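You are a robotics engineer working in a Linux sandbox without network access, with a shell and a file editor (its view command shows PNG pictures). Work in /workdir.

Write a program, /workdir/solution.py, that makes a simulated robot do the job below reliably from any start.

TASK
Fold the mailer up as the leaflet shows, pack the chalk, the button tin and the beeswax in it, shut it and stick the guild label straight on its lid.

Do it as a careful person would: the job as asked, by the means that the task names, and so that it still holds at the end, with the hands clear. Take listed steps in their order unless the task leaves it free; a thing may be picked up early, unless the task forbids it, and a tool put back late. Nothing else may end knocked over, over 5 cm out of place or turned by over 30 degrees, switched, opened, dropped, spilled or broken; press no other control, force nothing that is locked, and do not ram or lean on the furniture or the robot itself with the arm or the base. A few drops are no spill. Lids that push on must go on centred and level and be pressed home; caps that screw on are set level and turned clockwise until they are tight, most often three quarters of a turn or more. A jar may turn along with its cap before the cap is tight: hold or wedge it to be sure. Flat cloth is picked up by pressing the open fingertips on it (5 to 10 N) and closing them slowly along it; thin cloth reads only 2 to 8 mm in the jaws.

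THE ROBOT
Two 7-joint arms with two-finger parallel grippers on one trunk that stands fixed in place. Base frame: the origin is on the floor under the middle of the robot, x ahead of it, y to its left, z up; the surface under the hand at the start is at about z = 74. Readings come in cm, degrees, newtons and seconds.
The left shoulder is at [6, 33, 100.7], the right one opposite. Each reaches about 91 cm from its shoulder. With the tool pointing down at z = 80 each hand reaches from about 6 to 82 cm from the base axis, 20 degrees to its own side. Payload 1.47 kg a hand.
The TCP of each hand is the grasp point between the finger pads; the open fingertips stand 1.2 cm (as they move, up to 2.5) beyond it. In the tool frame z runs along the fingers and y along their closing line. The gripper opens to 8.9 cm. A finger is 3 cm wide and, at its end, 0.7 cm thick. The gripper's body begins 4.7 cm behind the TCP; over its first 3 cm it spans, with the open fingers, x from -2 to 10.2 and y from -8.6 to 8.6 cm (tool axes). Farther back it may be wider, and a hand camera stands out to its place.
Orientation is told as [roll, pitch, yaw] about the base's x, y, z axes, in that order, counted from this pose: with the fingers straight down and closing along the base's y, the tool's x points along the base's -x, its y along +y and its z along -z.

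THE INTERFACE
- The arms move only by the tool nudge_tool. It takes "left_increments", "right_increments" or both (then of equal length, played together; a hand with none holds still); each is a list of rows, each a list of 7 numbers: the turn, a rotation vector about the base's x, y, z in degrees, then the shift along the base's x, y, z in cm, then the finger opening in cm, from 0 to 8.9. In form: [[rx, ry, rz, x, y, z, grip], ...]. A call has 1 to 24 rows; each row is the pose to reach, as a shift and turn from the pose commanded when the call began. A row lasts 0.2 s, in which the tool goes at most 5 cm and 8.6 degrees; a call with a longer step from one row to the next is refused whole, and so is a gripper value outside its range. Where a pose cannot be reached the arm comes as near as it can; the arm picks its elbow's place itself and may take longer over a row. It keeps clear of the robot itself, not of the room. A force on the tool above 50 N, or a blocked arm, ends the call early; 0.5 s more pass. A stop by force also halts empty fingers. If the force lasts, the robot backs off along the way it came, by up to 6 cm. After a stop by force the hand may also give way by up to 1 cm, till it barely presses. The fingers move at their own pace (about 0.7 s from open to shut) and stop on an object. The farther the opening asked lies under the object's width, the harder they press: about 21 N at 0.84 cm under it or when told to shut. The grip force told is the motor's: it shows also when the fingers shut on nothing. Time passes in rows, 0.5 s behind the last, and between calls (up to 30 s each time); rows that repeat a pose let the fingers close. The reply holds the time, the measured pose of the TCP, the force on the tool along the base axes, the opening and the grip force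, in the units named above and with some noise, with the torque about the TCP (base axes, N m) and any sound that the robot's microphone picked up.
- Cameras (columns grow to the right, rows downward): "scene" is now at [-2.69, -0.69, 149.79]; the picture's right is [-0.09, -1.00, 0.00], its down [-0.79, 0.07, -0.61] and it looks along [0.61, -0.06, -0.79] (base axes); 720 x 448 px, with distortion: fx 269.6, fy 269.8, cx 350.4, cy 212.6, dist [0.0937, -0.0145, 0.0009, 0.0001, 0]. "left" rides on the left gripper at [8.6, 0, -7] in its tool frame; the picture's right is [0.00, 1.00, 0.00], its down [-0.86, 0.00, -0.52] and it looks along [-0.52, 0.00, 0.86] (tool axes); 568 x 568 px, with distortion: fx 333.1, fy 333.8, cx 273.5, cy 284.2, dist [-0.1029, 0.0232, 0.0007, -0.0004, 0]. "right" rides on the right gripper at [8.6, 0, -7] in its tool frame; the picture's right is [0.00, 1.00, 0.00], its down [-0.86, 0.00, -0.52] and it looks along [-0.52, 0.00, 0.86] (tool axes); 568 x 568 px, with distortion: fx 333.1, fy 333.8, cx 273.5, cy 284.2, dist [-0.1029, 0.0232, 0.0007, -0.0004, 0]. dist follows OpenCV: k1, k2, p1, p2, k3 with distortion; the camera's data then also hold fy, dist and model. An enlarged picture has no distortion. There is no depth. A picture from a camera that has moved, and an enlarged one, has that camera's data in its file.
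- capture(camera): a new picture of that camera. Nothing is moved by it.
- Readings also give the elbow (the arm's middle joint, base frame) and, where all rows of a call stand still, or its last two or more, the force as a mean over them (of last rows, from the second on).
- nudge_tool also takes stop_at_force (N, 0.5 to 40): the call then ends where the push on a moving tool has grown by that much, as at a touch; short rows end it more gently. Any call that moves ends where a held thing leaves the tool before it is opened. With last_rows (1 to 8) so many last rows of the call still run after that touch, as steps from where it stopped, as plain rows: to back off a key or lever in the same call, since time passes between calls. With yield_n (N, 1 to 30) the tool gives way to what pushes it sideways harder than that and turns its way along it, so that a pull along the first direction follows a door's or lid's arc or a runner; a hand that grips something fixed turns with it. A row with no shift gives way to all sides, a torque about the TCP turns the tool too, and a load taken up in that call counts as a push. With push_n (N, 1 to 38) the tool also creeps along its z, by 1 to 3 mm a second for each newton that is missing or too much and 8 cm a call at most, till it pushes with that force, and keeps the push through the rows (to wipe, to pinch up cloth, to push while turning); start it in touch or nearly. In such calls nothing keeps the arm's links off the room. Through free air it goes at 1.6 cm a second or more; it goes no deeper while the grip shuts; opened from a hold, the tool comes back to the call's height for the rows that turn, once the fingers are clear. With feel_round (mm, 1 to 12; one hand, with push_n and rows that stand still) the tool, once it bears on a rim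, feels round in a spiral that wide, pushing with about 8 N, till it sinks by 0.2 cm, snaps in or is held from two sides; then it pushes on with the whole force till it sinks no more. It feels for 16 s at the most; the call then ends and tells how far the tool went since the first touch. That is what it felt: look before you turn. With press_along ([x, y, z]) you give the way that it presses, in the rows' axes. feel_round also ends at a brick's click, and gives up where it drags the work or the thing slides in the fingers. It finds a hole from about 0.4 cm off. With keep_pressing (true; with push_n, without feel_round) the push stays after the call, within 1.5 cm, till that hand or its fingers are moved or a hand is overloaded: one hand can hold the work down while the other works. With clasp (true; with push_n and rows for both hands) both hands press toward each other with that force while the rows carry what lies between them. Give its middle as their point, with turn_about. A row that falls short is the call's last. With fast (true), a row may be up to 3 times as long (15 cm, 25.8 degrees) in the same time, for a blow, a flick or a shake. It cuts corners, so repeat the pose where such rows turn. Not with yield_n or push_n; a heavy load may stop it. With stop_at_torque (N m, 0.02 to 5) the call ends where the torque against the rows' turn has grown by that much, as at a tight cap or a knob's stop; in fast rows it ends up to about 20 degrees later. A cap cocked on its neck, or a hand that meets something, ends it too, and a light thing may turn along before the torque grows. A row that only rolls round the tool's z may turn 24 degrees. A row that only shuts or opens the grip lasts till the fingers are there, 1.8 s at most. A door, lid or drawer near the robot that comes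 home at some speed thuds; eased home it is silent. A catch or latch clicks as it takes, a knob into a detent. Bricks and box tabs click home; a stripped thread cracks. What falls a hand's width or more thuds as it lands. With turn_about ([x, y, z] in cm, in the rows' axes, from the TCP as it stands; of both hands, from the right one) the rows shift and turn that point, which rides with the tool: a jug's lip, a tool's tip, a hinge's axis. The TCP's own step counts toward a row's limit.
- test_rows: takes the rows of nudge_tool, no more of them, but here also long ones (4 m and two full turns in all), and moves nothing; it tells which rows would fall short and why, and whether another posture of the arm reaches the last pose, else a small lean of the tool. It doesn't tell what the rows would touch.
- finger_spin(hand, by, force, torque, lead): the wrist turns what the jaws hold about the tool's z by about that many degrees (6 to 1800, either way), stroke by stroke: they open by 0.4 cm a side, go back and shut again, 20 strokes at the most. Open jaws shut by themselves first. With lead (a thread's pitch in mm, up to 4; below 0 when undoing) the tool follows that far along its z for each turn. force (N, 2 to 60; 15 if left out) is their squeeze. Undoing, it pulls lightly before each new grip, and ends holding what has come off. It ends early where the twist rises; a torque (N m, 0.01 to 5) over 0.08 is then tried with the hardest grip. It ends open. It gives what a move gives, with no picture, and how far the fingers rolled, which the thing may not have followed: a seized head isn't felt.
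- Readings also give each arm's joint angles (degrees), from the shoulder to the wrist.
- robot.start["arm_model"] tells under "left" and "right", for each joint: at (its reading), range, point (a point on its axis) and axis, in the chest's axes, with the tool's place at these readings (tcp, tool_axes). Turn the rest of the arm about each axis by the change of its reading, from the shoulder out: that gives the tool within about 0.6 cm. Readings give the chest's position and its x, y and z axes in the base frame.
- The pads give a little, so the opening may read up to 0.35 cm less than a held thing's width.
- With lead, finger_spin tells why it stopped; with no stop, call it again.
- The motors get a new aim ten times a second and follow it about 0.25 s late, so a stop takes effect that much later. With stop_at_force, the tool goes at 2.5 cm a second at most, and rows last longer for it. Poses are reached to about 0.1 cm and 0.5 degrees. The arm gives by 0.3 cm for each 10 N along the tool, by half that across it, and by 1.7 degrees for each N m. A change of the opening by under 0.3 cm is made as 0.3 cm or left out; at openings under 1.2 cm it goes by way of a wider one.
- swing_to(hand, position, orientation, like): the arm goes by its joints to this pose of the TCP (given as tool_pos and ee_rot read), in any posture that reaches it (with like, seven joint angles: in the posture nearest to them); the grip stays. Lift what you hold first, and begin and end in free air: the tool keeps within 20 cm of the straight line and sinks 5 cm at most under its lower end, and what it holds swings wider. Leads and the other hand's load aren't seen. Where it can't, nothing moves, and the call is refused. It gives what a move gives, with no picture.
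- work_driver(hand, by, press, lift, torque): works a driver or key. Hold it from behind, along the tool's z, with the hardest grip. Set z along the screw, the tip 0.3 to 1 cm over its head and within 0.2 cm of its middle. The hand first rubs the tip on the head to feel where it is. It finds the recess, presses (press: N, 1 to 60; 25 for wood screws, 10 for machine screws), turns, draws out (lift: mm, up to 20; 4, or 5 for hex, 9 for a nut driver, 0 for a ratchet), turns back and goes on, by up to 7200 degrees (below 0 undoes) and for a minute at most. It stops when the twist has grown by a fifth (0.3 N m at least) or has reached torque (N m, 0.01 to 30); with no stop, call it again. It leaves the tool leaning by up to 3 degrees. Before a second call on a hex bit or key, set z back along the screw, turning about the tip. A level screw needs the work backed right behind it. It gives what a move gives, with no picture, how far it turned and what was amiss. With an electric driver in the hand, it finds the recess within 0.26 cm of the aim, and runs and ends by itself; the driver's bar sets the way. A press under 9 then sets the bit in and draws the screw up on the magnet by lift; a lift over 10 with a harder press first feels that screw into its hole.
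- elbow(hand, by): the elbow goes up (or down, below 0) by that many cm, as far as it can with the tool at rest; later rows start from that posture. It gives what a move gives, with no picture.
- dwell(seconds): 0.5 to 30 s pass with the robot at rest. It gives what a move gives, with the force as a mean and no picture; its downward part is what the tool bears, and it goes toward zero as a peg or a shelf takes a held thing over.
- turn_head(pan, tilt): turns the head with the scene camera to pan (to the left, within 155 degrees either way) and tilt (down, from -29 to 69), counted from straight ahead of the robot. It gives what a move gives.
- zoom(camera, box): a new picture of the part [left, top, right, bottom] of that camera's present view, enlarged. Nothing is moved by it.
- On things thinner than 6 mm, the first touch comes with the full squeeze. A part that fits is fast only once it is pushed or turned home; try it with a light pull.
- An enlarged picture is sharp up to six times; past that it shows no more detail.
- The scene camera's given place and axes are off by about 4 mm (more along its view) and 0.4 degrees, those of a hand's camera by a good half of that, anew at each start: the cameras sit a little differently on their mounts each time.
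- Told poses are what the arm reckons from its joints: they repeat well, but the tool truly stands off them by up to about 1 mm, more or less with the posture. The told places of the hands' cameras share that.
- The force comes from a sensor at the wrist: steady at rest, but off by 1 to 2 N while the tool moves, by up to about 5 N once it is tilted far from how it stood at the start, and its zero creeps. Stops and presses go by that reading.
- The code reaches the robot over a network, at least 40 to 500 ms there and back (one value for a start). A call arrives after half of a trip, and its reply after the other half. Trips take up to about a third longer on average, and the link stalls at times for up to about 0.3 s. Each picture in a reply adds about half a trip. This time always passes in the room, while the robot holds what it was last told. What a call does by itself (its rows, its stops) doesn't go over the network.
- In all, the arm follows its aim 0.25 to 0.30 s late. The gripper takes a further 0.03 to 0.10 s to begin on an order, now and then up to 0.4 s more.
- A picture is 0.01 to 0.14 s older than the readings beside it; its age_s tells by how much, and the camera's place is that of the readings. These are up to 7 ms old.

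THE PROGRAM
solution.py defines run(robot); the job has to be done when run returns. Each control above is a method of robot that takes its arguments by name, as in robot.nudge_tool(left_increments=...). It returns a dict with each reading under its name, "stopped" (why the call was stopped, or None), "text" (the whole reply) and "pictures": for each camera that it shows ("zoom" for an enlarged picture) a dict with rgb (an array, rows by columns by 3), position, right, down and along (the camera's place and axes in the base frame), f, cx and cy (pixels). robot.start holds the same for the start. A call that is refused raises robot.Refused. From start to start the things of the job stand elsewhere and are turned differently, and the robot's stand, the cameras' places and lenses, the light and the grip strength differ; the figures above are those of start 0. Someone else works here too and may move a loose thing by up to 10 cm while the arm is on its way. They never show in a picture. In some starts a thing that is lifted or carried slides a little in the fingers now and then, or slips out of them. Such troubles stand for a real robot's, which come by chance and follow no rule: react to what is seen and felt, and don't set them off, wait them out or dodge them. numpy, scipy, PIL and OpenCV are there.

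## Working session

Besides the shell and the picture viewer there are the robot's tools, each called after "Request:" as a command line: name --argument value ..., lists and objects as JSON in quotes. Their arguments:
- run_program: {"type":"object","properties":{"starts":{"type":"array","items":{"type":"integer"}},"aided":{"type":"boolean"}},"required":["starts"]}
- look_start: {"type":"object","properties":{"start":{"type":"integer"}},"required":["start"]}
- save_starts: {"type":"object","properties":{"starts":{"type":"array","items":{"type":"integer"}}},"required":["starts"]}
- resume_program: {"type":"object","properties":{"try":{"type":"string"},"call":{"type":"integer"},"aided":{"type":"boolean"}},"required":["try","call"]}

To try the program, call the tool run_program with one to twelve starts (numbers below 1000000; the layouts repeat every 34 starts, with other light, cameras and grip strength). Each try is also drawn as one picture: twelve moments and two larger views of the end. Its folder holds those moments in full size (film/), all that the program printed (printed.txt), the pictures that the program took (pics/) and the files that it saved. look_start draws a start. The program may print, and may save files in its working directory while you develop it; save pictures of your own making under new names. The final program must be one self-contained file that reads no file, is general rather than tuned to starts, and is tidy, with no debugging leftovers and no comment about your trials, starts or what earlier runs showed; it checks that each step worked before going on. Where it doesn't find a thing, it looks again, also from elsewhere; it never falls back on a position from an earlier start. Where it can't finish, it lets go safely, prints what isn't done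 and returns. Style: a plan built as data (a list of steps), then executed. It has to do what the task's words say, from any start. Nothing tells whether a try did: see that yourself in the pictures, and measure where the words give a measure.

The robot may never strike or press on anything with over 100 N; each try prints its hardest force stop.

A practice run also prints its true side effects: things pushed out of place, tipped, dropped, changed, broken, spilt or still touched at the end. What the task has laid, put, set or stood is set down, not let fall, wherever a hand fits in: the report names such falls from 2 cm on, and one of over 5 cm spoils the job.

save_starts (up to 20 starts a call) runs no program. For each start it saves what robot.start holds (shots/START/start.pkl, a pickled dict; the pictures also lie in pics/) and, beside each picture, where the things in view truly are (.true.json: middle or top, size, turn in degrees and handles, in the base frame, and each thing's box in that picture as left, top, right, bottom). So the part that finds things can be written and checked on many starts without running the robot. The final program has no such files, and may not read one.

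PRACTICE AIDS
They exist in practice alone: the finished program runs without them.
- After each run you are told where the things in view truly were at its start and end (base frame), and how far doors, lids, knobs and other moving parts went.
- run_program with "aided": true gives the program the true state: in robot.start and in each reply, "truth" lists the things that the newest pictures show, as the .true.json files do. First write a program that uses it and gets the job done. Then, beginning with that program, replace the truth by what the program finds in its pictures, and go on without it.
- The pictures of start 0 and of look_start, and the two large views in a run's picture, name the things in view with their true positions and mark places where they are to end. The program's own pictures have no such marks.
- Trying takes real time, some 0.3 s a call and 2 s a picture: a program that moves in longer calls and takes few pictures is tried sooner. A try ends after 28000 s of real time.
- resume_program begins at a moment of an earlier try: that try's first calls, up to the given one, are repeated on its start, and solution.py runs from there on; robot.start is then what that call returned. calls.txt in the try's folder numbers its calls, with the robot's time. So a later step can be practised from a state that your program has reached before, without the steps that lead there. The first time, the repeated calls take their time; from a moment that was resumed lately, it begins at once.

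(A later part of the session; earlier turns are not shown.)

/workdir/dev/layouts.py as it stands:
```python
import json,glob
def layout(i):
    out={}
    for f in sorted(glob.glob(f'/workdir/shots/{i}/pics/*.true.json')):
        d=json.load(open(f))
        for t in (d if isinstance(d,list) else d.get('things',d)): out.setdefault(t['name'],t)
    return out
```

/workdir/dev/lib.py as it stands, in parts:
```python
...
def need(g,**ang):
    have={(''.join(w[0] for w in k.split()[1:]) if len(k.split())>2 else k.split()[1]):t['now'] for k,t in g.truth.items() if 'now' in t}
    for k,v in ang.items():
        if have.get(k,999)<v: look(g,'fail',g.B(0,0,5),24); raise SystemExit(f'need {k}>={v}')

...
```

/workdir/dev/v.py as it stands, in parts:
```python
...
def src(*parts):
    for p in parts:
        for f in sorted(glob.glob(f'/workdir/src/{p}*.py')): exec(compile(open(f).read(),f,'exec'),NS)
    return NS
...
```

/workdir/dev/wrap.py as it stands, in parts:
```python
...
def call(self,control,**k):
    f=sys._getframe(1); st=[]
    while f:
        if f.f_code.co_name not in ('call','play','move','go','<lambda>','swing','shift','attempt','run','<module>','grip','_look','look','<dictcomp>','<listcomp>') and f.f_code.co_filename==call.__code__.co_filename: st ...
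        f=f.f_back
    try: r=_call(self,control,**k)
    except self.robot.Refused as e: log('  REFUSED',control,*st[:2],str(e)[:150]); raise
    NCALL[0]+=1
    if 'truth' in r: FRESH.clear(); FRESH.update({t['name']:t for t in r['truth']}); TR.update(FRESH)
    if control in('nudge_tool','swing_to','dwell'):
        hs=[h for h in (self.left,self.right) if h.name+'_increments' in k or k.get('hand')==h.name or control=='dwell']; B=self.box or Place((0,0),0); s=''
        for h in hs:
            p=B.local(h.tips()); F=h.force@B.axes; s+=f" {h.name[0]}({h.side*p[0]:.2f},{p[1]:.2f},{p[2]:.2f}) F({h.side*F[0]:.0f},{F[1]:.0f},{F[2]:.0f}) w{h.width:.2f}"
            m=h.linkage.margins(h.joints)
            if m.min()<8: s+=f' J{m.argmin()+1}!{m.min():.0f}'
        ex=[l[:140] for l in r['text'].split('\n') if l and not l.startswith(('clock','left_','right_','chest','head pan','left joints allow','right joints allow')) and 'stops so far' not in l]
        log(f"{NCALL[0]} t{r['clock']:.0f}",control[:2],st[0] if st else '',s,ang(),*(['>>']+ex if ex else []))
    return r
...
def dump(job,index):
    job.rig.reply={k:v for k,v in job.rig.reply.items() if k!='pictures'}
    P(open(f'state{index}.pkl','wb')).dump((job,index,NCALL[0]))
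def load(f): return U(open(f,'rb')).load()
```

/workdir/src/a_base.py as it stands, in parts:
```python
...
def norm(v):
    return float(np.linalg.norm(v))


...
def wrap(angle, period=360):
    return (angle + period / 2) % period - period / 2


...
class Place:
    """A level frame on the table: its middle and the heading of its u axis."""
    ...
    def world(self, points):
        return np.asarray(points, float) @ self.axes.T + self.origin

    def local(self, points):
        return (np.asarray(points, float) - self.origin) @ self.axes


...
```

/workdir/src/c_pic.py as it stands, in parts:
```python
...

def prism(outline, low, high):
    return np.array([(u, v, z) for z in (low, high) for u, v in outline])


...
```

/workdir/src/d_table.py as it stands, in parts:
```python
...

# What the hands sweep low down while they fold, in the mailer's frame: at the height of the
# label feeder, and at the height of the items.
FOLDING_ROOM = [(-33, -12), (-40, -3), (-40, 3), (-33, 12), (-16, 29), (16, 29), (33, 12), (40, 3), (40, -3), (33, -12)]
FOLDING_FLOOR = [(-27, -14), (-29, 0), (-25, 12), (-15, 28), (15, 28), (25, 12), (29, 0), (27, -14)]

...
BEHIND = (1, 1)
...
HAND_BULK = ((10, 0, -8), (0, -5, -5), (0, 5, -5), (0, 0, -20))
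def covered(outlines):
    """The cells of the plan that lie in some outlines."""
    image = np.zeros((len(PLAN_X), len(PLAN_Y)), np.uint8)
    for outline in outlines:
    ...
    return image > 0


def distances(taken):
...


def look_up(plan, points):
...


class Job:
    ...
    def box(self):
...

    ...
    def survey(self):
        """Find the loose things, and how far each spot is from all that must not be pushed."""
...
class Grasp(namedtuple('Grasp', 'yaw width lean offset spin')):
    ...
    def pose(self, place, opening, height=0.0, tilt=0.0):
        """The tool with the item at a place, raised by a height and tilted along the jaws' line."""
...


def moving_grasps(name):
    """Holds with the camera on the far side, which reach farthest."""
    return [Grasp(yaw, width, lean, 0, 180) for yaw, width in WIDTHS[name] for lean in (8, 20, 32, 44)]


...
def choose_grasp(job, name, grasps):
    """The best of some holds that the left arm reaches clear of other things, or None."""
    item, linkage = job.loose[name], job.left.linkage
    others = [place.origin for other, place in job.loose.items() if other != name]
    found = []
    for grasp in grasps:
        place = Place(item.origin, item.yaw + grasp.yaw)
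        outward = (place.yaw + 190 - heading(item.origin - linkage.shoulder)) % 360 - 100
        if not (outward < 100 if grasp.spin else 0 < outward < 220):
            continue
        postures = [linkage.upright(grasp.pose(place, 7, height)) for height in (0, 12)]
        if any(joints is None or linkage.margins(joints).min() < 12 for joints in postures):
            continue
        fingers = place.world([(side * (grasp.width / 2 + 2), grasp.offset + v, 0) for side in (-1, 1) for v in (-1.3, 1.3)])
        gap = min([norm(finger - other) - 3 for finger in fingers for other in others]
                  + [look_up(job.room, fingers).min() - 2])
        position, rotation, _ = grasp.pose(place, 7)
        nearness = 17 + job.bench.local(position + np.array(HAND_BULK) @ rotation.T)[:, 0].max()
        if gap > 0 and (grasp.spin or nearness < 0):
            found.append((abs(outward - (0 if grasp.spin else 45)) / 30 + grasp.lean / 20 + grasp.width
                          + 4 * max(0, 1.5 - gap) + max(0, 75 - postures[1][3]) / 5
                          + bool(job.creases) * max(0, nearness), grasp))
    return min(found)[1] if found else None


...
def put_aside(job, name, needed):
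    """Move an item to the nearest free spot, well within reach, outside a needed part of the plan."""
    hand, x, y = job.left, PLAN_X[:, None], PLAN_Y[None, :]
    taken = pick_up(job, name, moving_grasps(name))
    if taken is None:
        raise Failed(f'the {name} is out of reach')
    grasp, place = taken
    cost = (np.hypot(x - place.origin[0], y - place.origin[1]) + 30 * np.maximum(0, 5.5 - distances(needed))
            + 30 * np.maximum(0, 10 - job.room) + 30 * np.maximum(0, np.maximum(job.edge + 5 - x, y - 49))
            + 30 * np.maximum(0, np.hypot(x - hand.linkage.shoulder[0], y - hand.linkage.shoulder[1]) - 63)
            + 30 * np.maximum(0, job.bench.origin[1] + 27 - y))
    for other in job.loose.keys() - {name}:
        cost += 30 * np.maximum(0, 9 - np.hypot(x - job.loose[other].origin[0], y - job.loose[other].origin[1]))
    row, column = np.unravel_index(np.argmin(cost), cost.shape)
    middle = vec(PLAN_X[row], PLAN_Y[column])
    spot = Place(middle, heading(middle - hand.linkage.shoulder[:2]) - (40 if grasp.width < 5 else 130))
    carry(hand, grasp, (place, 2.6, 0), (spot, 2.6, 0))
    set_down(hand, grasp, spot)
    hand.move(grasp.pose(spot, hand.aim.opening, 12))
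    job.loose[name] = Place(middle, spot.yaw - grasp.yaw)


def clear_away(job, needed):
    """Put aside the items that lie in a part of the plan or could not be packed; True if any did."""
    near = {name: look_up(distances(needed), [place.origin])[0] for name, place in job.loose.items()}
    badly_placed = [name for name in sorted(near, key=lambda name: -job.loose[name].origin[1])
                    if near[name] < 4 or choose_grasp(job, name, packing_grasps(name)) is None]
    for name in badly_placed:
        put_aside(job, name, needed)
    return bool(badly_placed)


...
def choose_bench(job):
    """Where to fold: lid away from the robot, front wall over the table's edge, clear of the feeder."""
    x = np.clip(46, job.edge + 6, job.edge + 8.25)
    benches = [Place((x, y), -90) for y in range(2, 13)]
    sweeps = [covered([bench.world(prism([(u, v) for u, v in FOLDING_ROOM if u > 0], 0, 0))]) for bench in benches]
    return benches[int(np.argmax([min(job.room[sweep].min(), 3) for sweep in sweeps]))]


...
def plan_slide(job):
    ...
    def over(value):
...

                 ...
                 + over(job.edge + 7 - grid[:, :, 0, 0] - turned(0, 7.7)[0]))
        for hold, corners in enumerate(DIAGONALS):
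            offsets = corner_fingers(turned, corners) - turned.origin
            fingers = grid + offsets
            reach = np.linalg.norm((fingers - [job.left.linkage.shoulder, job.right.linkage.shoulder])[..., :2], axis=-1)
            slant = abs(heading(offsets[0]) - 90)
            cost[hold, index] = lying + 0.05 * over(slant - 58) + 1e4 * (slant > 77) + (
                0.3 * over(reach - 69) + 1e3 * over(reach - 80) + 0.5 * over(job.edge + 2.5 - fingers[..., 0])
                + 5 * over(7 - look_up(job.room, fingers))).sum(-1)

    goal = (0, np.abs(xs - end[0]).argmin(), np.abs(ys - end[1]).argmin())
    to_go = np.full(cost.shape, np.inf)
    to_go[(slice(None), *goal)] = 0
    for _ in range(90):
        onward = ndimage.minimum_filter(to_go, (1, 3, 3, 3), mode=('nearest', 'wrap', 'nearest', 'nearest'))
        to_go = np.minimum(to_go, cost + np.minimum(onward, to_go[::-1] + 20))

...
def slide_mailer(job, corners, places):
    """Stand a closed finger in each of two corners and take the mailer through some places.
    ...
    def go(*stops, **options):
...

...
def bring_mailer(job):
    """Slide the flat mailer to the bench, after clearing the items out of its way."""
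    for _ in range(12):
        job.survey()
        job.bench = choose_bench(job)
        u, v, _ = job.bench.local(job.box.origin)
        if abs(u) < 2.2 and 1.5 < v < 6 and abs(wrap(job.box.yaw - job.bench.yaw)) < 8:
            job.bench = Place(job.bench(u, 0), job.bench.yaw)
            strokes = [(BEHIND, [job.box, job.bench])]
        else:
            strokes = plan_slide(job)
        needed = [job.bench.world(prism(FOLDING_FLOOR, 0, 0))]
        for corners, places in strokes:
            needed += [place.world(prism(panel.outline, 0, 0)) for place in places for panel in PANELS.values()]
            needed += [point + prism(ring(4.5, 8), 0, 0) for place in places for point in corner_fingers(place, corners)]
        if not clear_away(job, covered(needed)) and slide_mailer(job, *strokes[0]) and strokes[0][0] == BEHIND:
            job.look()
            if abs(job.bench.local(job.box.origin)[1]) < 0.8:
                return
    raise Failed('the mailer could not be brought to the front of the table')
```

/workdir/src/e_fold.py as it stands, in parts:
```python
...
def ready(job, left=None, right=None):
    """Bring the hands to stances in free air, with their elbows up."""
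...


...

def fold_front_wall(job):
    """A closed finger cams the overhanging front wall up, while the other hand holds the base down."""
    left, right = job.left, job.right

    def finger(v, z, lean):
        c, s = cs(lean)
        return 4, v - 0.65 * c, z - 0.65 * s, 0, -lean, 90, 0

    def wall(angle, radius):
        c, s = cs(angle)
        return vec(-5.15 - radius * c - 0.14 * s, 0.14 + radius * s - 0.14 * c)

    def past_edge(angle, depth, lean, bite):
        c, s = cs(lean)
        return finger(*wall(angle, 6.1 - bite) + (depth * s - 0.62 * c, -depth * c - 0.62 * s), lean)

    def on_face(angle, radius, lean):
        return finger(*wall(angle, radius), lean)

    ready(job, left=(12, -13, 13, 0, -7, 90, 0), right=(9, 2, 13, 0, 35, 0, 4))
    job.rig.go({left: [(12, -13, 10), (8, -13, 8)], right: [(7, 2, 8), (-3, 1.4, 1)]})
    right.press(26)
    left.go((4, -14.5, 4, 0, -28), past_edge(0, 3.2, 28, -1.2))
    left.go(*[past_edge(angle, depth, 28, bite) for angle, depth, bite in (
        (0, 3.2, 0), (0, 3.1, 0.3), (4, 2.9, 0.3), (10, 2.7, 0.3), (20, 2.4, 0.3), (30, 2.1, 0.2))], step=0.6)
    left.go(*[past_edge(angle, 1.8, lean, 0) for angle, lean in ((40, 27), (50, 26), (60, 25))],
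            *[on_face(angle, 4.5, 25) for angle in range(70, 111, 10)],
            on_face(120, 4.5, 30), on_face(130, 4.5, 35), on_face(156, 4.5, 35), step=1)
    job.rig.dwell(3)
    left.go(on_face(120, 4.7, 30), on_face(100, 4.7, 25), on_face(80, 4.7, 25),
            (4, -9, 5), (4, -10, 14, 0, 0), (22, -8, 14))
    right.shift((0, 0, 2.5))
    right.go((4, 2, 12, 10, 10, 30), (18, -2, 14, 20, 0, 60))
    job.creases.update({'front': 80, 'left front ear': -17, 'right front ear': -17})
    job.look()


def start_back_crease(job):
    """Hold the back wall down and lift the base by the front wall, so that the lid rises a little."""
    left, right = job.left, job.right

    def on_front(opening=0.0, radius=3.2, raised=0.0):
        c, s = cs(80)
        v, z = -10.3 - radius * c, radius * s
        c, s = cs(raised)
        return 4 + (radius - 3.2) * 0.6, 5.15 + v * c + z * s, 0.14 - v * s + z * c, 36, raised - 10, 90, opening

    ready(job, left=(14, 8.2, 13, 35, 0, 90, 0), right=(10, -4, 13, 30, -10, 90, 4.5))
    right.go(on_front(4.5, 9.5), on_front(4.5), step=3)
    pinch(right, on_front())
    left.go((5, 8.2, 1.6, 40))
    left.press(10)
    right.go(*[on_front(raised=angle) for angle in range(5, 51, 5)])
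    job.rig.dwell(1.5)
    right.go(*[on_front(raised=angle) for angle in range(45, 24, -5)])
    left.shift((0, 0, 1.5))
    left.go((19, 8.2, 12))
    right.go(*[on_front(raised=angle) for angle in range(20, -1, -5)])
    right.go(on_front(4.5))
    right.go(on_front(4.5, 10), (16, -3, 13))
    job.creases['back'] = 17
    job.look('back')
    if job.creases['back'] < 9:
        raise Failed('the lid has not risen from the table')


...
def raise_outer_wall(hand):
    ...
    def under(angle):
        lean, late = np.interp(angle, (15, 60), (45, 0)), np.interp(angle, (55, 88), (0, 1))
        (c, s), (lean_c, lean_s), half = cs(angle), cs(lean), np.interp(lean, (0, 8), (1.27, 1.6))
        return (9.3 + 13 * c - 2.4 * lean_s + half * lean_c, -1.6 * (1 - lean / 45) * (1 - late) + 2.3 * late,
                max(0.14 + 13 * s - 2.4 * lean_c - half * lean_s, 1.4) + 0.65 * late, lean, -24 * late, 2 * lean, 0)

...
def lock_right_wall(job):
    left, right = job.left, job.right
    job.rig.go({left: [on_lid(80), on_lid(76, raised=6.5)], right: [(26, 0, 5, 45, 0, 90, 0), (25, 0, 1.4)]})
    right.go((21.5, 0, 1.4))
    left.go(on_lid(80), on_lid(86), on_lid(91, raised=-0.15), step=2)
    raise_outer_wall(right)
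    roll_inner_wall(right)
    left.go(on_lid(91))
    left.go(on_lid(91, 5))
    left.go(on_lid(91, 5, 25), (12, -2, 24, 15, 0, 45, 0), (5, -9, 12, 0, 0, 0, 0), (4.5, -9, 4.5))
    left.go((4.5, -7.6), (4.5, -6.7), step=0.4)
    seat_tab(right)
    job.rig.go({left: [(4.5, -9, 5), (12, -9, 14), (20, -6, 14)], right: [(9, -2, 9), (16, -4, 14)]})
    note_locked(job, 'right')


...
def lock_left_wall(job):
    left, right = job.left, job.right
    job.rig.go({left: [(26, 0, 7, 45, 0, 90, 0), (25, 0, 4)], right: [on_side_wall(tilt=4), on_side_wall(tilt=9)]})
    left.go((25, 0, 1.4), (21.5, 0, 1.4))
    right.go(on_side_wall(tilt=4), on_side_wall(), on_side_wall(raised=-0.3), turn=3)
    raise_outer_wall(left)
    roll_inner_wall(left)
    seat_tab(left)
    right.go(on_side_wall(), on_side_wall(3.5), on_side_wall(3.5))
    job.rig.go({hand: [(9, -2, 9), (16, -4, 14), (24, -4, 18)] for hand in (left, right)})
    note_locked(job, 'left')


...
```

View /tmp/s.png

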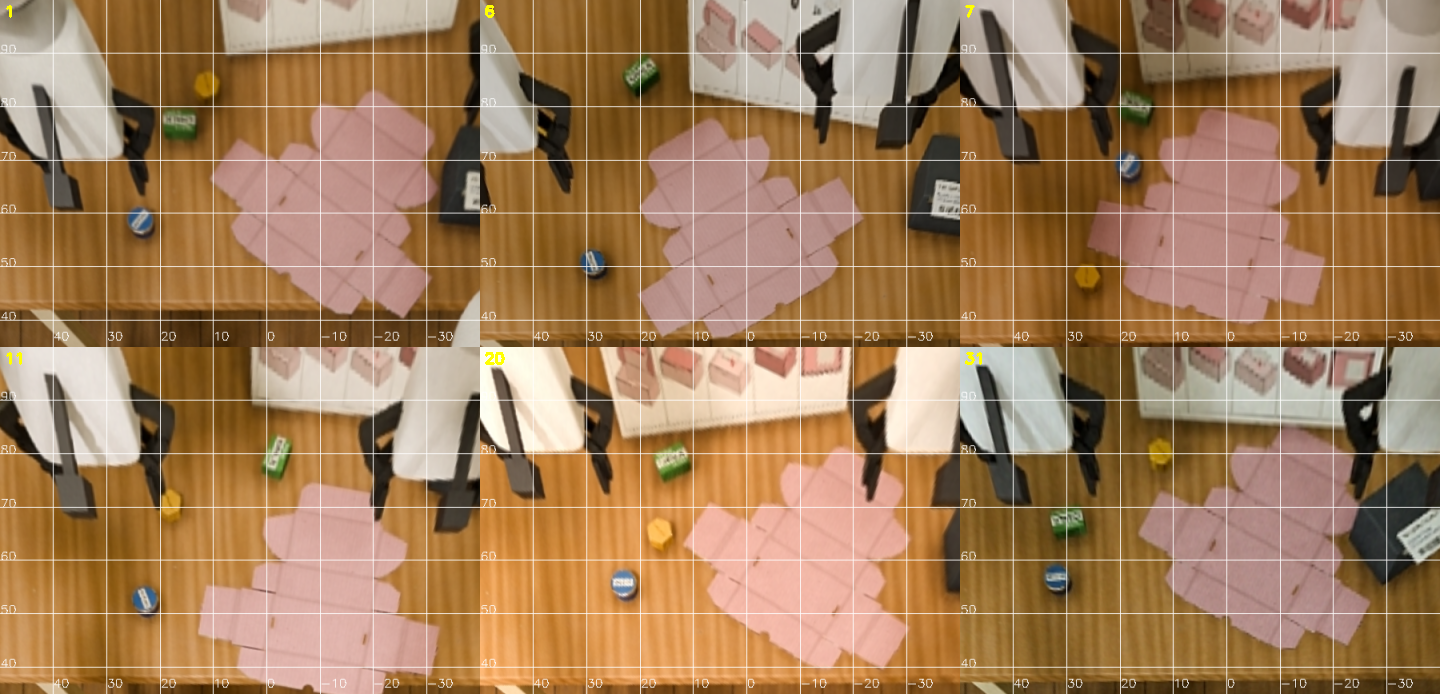

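```bash
cd /workdir; python3 - <<'E'
s=open('src/d_table.py').read()
s=s.replace("""        gap = min([norm(finger - other) - 3 for finger in fingers for other in others]
                  + [look_up(job.room, fingers).min() - 2])
        position, rotation, _ = grasp.pose(place, 7)
        nearness = 17 + job.bench.local(position + np.array(HAND_BULK) @ rotation.T)[:, 0].max()
""","""        position, rotation, _ = grasp.pose(place, 7)
        bulk = position + np.array(HAND_BULK) @ rotation.T
        gap = min(*[norm(finger - other) - 3 for finger in fingers for other in others],
                  look_up(job.room, fingers).min() - 1, look_up(job.room, bulk).min() - 1.5)
        nearness = 17 + job.bench.local(bulk)[:, 0].max()
""")
s=s.replace("""            + 30 * np.maximum(0, job.bench.origin[1] + 27 - y))
""","""            + 30 * np.maximum(0, job.bench.origin[1] + 28 + (y - 33) / 6 - y))
""")
s=s.replace("- (40 if grasp.width < 5 else 130))","- (45 if grasp.width < 5 else 135))")
s=s.replace("+ 5 * over(7 - look_up(job.room, fingers))).sum(-1)","+ 8 * over(9.5 - look_up(job.room, fingers))).sum(-1)")
s=s.replace('''def clear_away(job, needed):
    """Put aside the items that lie in a part of the plan or could not be packed; True if any did."""''','''def clear_away(job, needed, awkward):
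    """Put aside the items that lie in a part of the plan, and those awkward to pack; True if any did."""''')
s=s.replace("if near[name] < 4 or choose_grasp(","if near[name] < 4 or awkward and choose_grasp(")
s=s.replace("""    for _ in range(12):
        job.survey()""","""    for turn in range(12):
        job.survey()""")
s=s.replace("""        if not clear_away(job, covered(needed)) and slide_mailer(job, *strokes[0]) and strokes[0][0] == BEHIND:
""","""        if clear_away(job, covered(needed), awkward=turn < 2):
            continue
        if slide_mailer(job, *strokes[0]) and strokes[0][0] == BEHIND:
""")
open('src/d_table.py','w').write(s)
s=open('dev/dry').read()
s=s.replace("    else: leaf=prism([(f.edge+42,-25),(f.edge+42,15),(100,15),(100,-25)],0,0)","    else: a,b={1:((89,8),(94,-35)),6:((82.5,10.5),(76,-30)),7:((84,16),(87,-25)),11:((89,3),(85,-38)),20:((83,23),(88,-19)),31:((87,17),(85,-27))}.get(i,((f.edge+46,12),(f.edge+46,-28))); leaf=prism([a,b,(100,b[1]),(100,a[1])],0,0)")
open('dev/dry','w').write(s)
open('dev/dryall','w').write('''#!/bin/bash
cd /workdir; L=${3:-range(34)}; timeout 560 dev/dry "list($L)[::2]" $1 $2 > /tmp/dryA.txt 2>&1 & timeout 560 dev/dry "list($L)[1::2]" $1 $2 > /tmp/dryB.txt 2>&1; wait
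cat /tmp/dryA.txt /tmp/dryB.txt | grep -v "slide (1, 1)" | sed 's/button //; s/\\. / /g; s/\\.\\]/]/g' | awk '/^  park/{printf "%s", $0; next} /^  slide/{printf " |%s", $0; next} {printf "\\n%s",$0}' | sed 's/  park / P:/g; s/  slide / S/g' | cut -c1-250 > /tmp/dry.txt
''')
E
chmod +x dev/dryall; dev/dryall 0 2; grep -B1 -E "^   " /tmp/dry.txt; grep -E "^(0|1|6|7|11|20|31|32) " /tmp/dry.txt; grep -oE "^[0-9]+ bench .{7,9} t [0-9]+" /tmp/dry.txt | awk '{printf "%s:%s ",$1,$NF}'
```

```text
20 bench [46  4] t 125 calls 70 P:tin [54 22] > [60 34] P:beeswax [64 16] > [68 38]
   carry:222 lJOINT(5, 0)
   set_down:227 lJOINT(5, 0)
   set_down:231 lJOINT(5, 0)
   set_down:232 lJOINT(5, 0)
   set_down:233 lJOINT(5, 1)
   put_aside:254 lJOINT(5, 4) P:chalk [77 14] > [60 43] | S(-1, 1) 55,-9,-122 > 49,-2,-108 > 49,4,-90
0 bench [46  4] t 104 calls 59 P:beeswax [52 32] > [54 36] P:tin [47 19] > [44 38] | S(-1, 1) 56,-10,-36 > 53,0,-66 > 49,4,-90
6 bench [46  9] t 107 calls 59 P:tin [50 29] > [55 41] P:chalk [86 20] > [66 38] | S(1, -1) 52,-0,-60 > 49,5,-78 > 49,9,-90
20 bench [46  4] t 125 calls 70 P:tin [54 22] > [60 34] P:beeswax [64 16] > [68 38]
32 bench [46  8] t 123 calls 71 P:chalk [53 36] > [55 40] P:beeswax [74 27] > [68 37] P:tin [44 23] > [44 42] | S(-1, 1) 51,-5,-112 > 49,2,-108 > 49,8,-90
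1 bench [49  9] t 127 calls 71 P:tin [57 23] > [64 38] P:chalk [75 16] > [56 42] P:beeswax [82 11] > [67 48] | S(1, -1) 56,-10,-126 > 54,-1,-96 > 52,9,-90
7 bench [46  2] t 121 calls 71 P:beeswax [48 26] > [52 35] P:tin [69 18] > [68 30] P:chalk [80 17] > [68 38] | S(-1, 1) 53,4,-105 > 49,2,-96 > 49,2,-90
11 bench [46  2] t 121 calls 69 P:tin [51 22] > [55 34] P:beeswax [69 18] > [68 30] P:chalk [78 -2] > [68 38] | S(-1, 1) 47,-10,-100 > 49,-4,-102 > 49,2,-90
31 bench [46 12] t 128 calls 71 P:tin [55 31] > [60 42] P:chalk [66 29] > [67 48] P:beeswax [78 12] > [52 45] | S(1, -1) 57,-5,-118 > 49,4,-96 > 49,12,-90
0:104 2:104 4:108 6:107 8:85 10:148 12:125 14:84 16:86 18:154 20:125 22:87 24:114 26:125 28:148 30:103 32:123 1:127 3:120 5:149 7:121 9:112 11:121 13:124 15:115 17:102 19:103 21:127 23:100 25:103 27:123 29:106 31:128 33:154 
```

```bash
cd /workdir; python3 - <<'E'
s=open('src/d_table.py').read()
s=s.replace("for lean in (8, 20, 32, 44)]","for lean in (8, 18, 28, 36)]")
a=s.index("    cost = (np.hypot(x - place.origin[0]"); b=s.index("    row, column = np.unravel_index(np.argmin(cost)")
s=s[:a]+'''
    def away_from(point):
        return np.hypot(x - point[0], y - point[1])

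    reach = away_from(hand.linkage.shoulder)
    wants = [5.5 - distances(needed), 10 - job.room, job.edge + 5 - x, y - 49,
             job.bench.origin[1] + 28 + (y - 33) / 6 - y, reach - 63 - grasp.lean / 5, 2 * grasp.lean - 6 - reach,
             *[9 - away_from(job.loose[other].origin) for other in job.loose.keys() - {name}]]
    cost = away_from(place.origin) + 30 * sum(np.maximum(0, want) for want in wants)
'''+s[b:]
s=s.replace("key=lambda name: -job.loose[name].origin[1])","key=lambda name: -job.loose[name].origin[0])")
open('src/d_table.py','w').write(s)
E
dev/dryall 0 2; grep -B1 -E "^   " /tmp/dry.txt; grep -E "^(1|6|7|11|20|31|12) " /tmp/dry.txt; grep -oE "^[0-9]+ bench .{7,9} t [0-9]+" /tmp/dry.txt | awk '{printf "%s:%s ",$1,$NF}'
```

```text
6 bench [46  9] t 107 calls 60 P:chalk [86 20] > [74 46] P:tin [50 29] > [55 41] | S(1, -1) 52,-0,-60 > 49,5,-78 > 49,9,-90
12 bench [49 10] t 124 calls 71 P:chalk [78 15] > [74 39] P:tin [74 23] > [65 40] P:beeswax [56 33] > [56 42] | S(-1, 1) 57,-1,-97 > 52,4,-96 > 52,10,-90
20 bench [46  4] t 127 calls 72 P:chalk [77 14] > [76 32] P:beeswax [64 16] > [64 32] P:tin [54 22] > [55 36] | S(-1, 1) 55,-9,-122 > 49,-2,-108 > 49,4,-90
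1 bench [49  9] t 127 calls 72 P:beeswax [82 11] > [76 38] P:chalk [75 16] > [67 38] P:tin [57 23] > [58 41] | S(1, -1) 56,-10,-126 > 54,-1,-96 > 52,9,-90
7 bench [46  2] t 119 calls 70 P:chalk [80 17] > [76 30] P:tin [69 18] > [67 30] P:beeswax [48 26] > [52 35] | S(-1, 1) 53,4,-105 > 49,2,-96 > 49,2,-90
11 bench [46  2] t 122 calls 71 P:chalk [78 -2] > [76 30] P:beeswax [69 18] > [67 30] P:tin [51 22] > [55 34] | S(-1, 1) 47,-10,-100 > 49,-4,-102 > 49,2,-90
31 bench [46 12] t 126 calls 71 P:beeswax [78 12] > [74 42] P:chalk [66 29] > [65 42] P:tin [55 31] > [55 44] | S(1, -1) 57,-5,-118 > 49,4,-96 > 49,12,-90
0:104 2:104 4:108 6:107 8:85 10:148 12:124 14:84 16:86 18:153 20:127 22:87 24:114 26:125 28:149 30:104 32:123 1:127 3:121 5:148 7:119 9:112 11:122 13:125 15:115 17:102 19:103 21:125 23:102 25:103 27:122 29:106 31:126 33:156 
```

```bash
cd /workdir; dev/dryall 2 99 "[4,1,7,33]"; cat /tmp/dry.txt | cut -c1-130
```

```text
4 bench [46 12] t 540 calls 287
   fold_front_wall:38 rREACH(2.2,)
   fold_front_wall:39 rREACH(2.2,)
   fold_front_wall:40 lJOINT(4, 2) lJUMP(40,)
   fold_front_wall:43 hh(1.2, 'pad', 'pad')
   fold_front_wall:47 hh(1.5, 'link', 'cam')
   fold_front_wall:49 rREACH(2.2,)
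   fold_front_wall:50 rREACH(28.3,) rJOINT(4, 0)
   lock_right_wall:234 lJOINT(7, 0) lREACH(1.0,)
   raise_outer_wall:184 lJOINT(7, 2)
   carry:222 lJOINT(7, 3) lREACH(0.5,)
   set_down:227 lJOINT(7, 0)
   set_down:231 lJOINT(7, 0)
   set_down:232 lJOINT(7, 0)
   set_down:233 lJOINT(7, 3)
   pick_up:190 lcard(0.2, 'back', '') P:chalk [49 29] > [54 44]
   free_rim:320 lJOINT(7, 0) lREACH(0.5,)
   take_label:74 rJOINT(4, 2)
   stick_label:112 hh(1.6, 'back', 'pad')
   stick_label:113 hh(1.5, 'back', 'pad')
   stick_label:114 hh(1.6, 'back', 'pad')
7 bench [46  2] t 563 calls 301
   fold_front_wall:43 hh(1.2, 'pad', 'pad')
   fold_front_wall:47 hh(1.5, 'link', 'cam')
   bend_ear:146 rJOINT(7, 4)
   bend_ear:148 rJOINT(7, 4) P:tin [69 18] > [72 30] P:chalk [80 17] > [76 30]
   hold_rim:312 lcard(0.8, 'back', '')
   stick_label:112 hh(1.6, 'back', 'pad')
   stick_label:113 hh(1.5, 'back', 'pad')
   stick_label:114 hh(1.6, 'back', 'pad')
1 bench [49  9] t 579 calls 313
   fold_front_wall:38 rREACH(2.6,)
   fold_front_wall:39 rREACH(2.6,)
   fold_front_wall:43 hh(1.2, 'pad', 'pad')
   fold_front_wall:47 hh(1.5, 'link', 'cam')
   fold_front_wall:49 rREACH(2.6,)
   fold_front_wall:50 rREACH(0.7,)
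   lock_right_wall:234 lJOINT(7, 0)
   pick_up:190 lcard(-0.3, 'pad', '') P:tin [57 23] > [72 38] P:beeswax [82 11] > [76 38]
   carry:222 lREACH(1.6,) lJOINT(7, 1) P:chalk [75 16] > [72 38]
   free_rim:320 lJOINT(7, 2)
   hold_rim:312 lcard(0.8, 'link', '')
   stick_label:112 hh(1.6, 'back', 'pad')
   stick_label:113 hh(1.5, 'back', 'pad')
   stick_label:114 hh(1.6, 'back', 'pad')
33 bench [46  2] t 561 calls 301
   fold_front_wall:43 hh(1.2, 'pad', 'pad')
   fold_front_wall:47 hh(1.5, 'link', 'cam')
   bend_ear:146 rJOINT(7, 4)
   bend_ear:148 rJOINT(7, 4) P:beeswax [70 13] > [70 30] P:chalk [58 13] > [72 30]
   hold_rim:312 lcard(0.8, 'back', '')
   stick_label:112 hh(1.6, 'back', 'pad')
   stick_label:113 hh(1.5, 'back', 'pad')
   stick_label:114 hh(1.6, 'back', 'pad')
```

```bash
cd /workdir; python3 - <<'E'
s=open('src/e_fold.py').read()
a=s.index("def fold_front_wall"); b=s.index("def start_back_crease")
t=s[a:b]
t=t.replace("    left, right = job.left, job.right\n","    left, right = job.left, job.right\n")
body=t[t.index("    ready(job, left=(12, -13"):t.index("    job.creases.update({'front': 80")]
new=body.replace("left","@@").replace("right","left").replace("@@","right")
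s=s.replace(body,new)
open('src/e_fold.py','w').write(s)
s=open('dev/dry').read()
s=s.replace("s.low[h].append(s.job.box.local(X[X[:,2]<82.5]))","s.low[h].append(s.job.box.local(X[X[:,2]<82.5])); s.by.setdefault(h[0]+s.where2(),[]).append(s.low[h][-1])")
s=s.replace("    card=False\n","    card=False; by={}\n    def where2(s): return s.where()\n")
s=s.replace("    if VERB:\n","    pickle.dump({k:np.vstack(x) for k,x in f.by.items()},open('/tmp/sweep.pkl','wb'))\n    if VERB:\n")
open('dev/dry','w').write(s)
E
dev/dry 2 2 16 | cut -c1-120; cat > /tmp/b.py <<'E'
import sys,pickle; sys.path.insert(0,'/workdir/dev')
import v,numpy as np
from layouts import layout
S=v.src(''); globals().update(S)
EDGE=[38,43,38,38,38,43,38,38,38,43,38,38,43,38,38,38,38,38,43,38,38,38,38,43,43,38,38,43,38,38,38,38,38,38]
W={k:x[(x[:,2]<8.3)&(x[:,0]>10)] for k,x in pickle.load(open('/tmp/sweep.pkl','rb')).items() if k[0]=='r'}; W={k:x for k,x in W.items() if len(x) and x[:,0].max()>24}
for k,x in W.items(): print(k,x[:,0].max().round(1),x[x[:,0].argmax(),1].round(1),'v',x[x[:,0]>24,1].min().round(),x[x[:,0]>24,1].max().round())
for i in range(34):
    t=layout(i)['guild label']; lab=Place(t['centre'],t['yaw']); fd=Place(lab(0,5.3),lab.yaw); need={}
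    for k,x in W.items():
        for y in np.arange(20,-6,-.5):
            P=fd.local(Place((46 if EDGE[i]==38 else 49,y),-90).world(x)); d=np.linalg.norm(np.maximum(np.abs(P[:,:2])-(6,5.9),0),axis=1).min()
            if d<1: need[k]=y+.5; break
    o=sorted(need.items(),key=lambda e:-e[1])
    if o and o[0][1]>2: print(i,[(k[1:],float(y)) for k,y in o[:6] if y>2])
E
python3 /tmp/b.py
```

```text
2 bench [46.  7.] t 465 calls 238
   fold_front_wall:43 hh(1.2, 'pad', 'pad')
   fold_front_wall:47 hh(1.5, 'link', 'cam')
   lock_right_wall:234 lJOINT(7, 3)
  park beeswax [65. 22.] > [72. 36.]
  park chalk [75. 26.] > [74. 36.]
   hold_rim:312 lcard(0.9, 'link', '')
rfold_back_wall:100 29.8 -3.5 v -6.0 3.0
rfold_back_wall:101 29.8 -3.5 v -6.0 3.0
rfold_back_wall:112 27.1 -3.5 v -3.0 1.0
rfold_right_ears:168 29.2 8.0 v -11.0 14.0
rbend_ear:146 28.8 1.5 v -8.0 11.0
rbend_ear:148 27.2 -0.3 v -5.0 4.0
rfold_right_ears:170 28.3 -0.4 v -5.0 4.0
rlock_right_wall:224 40.0 -2.0 v -5.0 5.0
rlock_right_wall:225 36.5 -2.0 v -5.0 5.0
rraise_outer_wall:184 35.3 -1.6 v -5.0 5.0
4 [('fold_right_ears:168', 2.5)]
14 [('lock_right_wall:224', 13.0), ('lock_right_wall:225', 9.5), ('raise_outer_wall:184', 8.0), ('fold_right_ears:168', 7.0), ('bend_ear:146', 6.5)]
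31 [('fold_right_ears:168', 4.0)]
```

```bash
cd /workdir; python3 - <<'E'
s=open('src/d_table.py').read()
a=s.index("# What the hands sweep"); b=s.index("FOLDING_FLOOR = ")
s=s[:a]+'''# What the hands sweep while they fold, in the mailer's frame: on its right at the height of the
# label feeder, and all round at the height of the items.
FOLDING_ROOM = [(0, -8), (40, -8), (40, 2), (29.5, 2), (29.5, 14), (15, 15), (14, 28), (0, 28)]
'''+s[b:]
s=s.replace("prism([(u, v) for u, v in FOLDING_ROOM if u > 0], 0, 0)","prism(FOLDING_ROOM, 0, 0)[:len(FOLDING_ROOM)]")
s=s.replace("sweeps = [covered([bench.world(prism(FOLDING_ROOM, 0, 0)[:len(FOLDING_ROOM)])]) for bench in benches]","sweeps = [covered([bench.world(flat(FOLDING_ROOM))]) for bench in benches]")
import re
s=re.sub(r"prism\(([^\n]*?), 0, 0\)",r"flat(\1)",s)
s=s.replace("min(job.room[sweep].min(), 3)","min(job.room[sweep].min(), 2.5)")
open('src/d_table.py','w').write(s)
for f in ('src/e_fold.py','src/f_label.py'):
    s=open(f).read(); s=re.sub(r"prism\(([^\n]*?), 0, 0\)",r"flat(\1)",s); open(f,'w').write(s)
s=open('src/c_pic.py').read()
s=s.replace('''def prism(outline, low, high):
    return np.array([(u, v, z) for z in (low, high) for u, v in outline])
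''','''def flat(outline, z=0.0):
    return np.array([(u, v, z) for u, v in outline])


def prism(outline, low, high):
    return np.vstack([flat(outline, low), flat(outline, high)])
''')
open('src/c_pic.py','w').write(s)
s=open('src/e_fold.py').read()
s=s.replace("-1.6 * (1 - lean / 45) * (1 - late) + 2.3 * late,","np.interp(angle, (15, 55, 88), (-3, -1.6, 2.3)),")
s=s.replace("right: [(26, 0, 5, 45, 0, 90, 0), (25, 0, 1.4)]})\n    right.go((21.5, 0, 1.4))","right: [(26, -3, 5, 45, 0, 90, 0), (25, -3, 1.4)]})\n    right.go((21.5, -3, 1.4))")
s=s.replace("left: [(26, 0, 7, 45, 0, 90, 0), (25, 0, 4)]","left: [(26, -3, 7, 45, 0, 90, 0), (25, -3, 4)]").replace("left.go((25, 0, 1.4), (21.5, 0, 1.4))","left.go((25, -3, 1.4), (21.5, -3, 1.4))")
open('src/e_fold.py','w').write(s)
E
grep -n "flat(" src/*.py | cut -c1-170; dev/dryall 0 99 "[14,31,1,7]"; cat /tmp/dry.txt | cut -c1-200
```

```text
src/c_pic.py:36:def flat(outline, z=0.0):
src/c_pic.py:41:    return np.vstack([flat(outline, low), flat(outline, high)])
src/d_table.py:192:        seen = find_thing(hand.picture(), name, distances(covered([guess.world(flat(ring(1, 6)))])) < 12)
src/d_table.py:277:    sweeps = [covered([bench.world(flat(FOLDING_ROOM))]) for bench in benches]
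src/d_table.py:390:        needed = [job.bench.world(flat(FOLDING_FLOOR))]
src/d_table.py:392:            needed += [place.world(flat(panel.outline)) for place in places for panel in PANELS.values()]
src/d_table.py:393:            needed += [point + flat(ring(4.5, 8)) for place in places for point in corner_fingers(place, corners)]
src/e_fold.py:289:        put_aside(job, name, covered([box.world(flat(FOLDING_FLOOR))]))
src/f_label.py:40:        seen = find_thing(hand.picture(), 'label', distances(covered([place.world(flat(ring(1, 6)))])) < 4)

14 bench [46  9] t 612 calls 330 P:beeswax [82 21] > [76 38] P:tin [77 30] > [69 45] | S(-1, 1) 53,9,-96 > 51,9,-96 > 49,9,-90
   fold_front_wall:43 hh(1.2, 'pad', 'pad')
   fold_front_wall:47 hh(1.5, 'link', 'cam')
   lock_right_wall:234 lJOINT(7, 0)
   carry:222 lJOINT(7, 4)
   hold_rim:312 lcard(0.9, 'link', '')
   take_label:74 rJOINT(4, 3)
   stick_label:112 hh(1.6, 'back', 'pad')
   stick_label:113 hh(1.5, 'back', 'pad')
   stick_label:114 hh(1.6, 'back', 'pad')
1 bench [49  2] t 637 calls 343 P:beeswax [82 11] > [76 30] P:chalk [75 16] > [67 30] P:tin [57 23] > [58 34] | S(1, -1) 56,-10,-126 > 56,-4,-108 > 52,2,-90
   fold_front_wall:43 hh(1.2, 'pad', 'pad')
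   fold_front_wall:47 hh(1.5, 'link', 'cam')
   hold_rim:312 lcard(0.9, 'back', '')
   stick_label:112 hh(1.6, 'back', 'pad')
   stick_label:113 hh(1.5, 'back', 'pad')
   stick_label:114 hh(1.6, 'back', 'pad')
31 bench [46  9] t 633 calls 341 P:beeswax [78 12] > [74 38] P:chalk [66 29] > [65 38] P:tin [55 31] > [55 41] | S(1, -1) 57,-5,-118 > 51,3,-102 > 49,9,-90
   fold_front_wall:43 hh(1.2, 'pad', 'pad')
   fold_front_wall:47 hh(1.5, 'link', 'cam')
   lock_right_wall:234 lJOINT(7, 0)
   carry:222 lJOINT(7, 4)
   hold_rim:312 lcard(0.9, 'link', '')
   stick_label:112 hh(1.6, 'back', 'pad')
   stick_label:113 hh(1.5, 'back', 'pad')
   stick_label:114 hh(1.6, 'back', 'pad')
7 bench [46  2] t 630 calls 341 P:chalk [80 17] > [76 30] P:tin [69 18] > [67 30] P:beeswax [48 26] > [52 35] | S(-1, 1) 53,4,-105 > 49,2,-96 > 49,2,-90
   fold_front_wall:43 hh(1.2, 'pad', 'pad')
   fold_front_wall:47 hh(1.5, 'link', 'cam')
   bend_ear:146 rJOINT(7, 4)
   bend_ear:148 rJOINT(7, 4)
   hold_rim:312 lcard(0.8, 'back', '')
   stick_label:112 hh(1.6, 'back', 'pad')
   stick_label:113 hh(1.5, 'back', 'pad')
   stick_label:114 hh(1.6, 'back', 'pad')
```

```bash
cd /workdir; python3 - <<'E'
s=open('src/e_fold.py').read()
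s=s.replace("(5, -9, 12, 0, 0, 0, 0), (4.5, -9, 4.5))\n    left.go((4.5, -7.6), (4.5, -6.7), step=0.4)","(5, -9, 12, 0, 0, 20, 0), (4.5, -9, 4.5))\n    left.go((4.5, -7.7), (4.5, -6.8), step=0.4)")
open('src/e_fold.py','w').write(s)
s=open('dev/wrap.py').read()
s=s.replace("st.append(f'{f.f_code.co_name}:{f.f_lineno}')","st.append(f'{f.f_code.co_name}:{f.f_lineno-f.f_code.co_firstlineno}')")
s=s.replace("'<dictcomp>','<listcomp>')","'<dictcomp>','<listcomp>','fly','travel','press','dwell','ready','pinch')")
open('dev/wrap.py','w').write(s)
E
dev/mk "Job.look.__kwdefaults__['limit']=1e3"
```

```text
built
```

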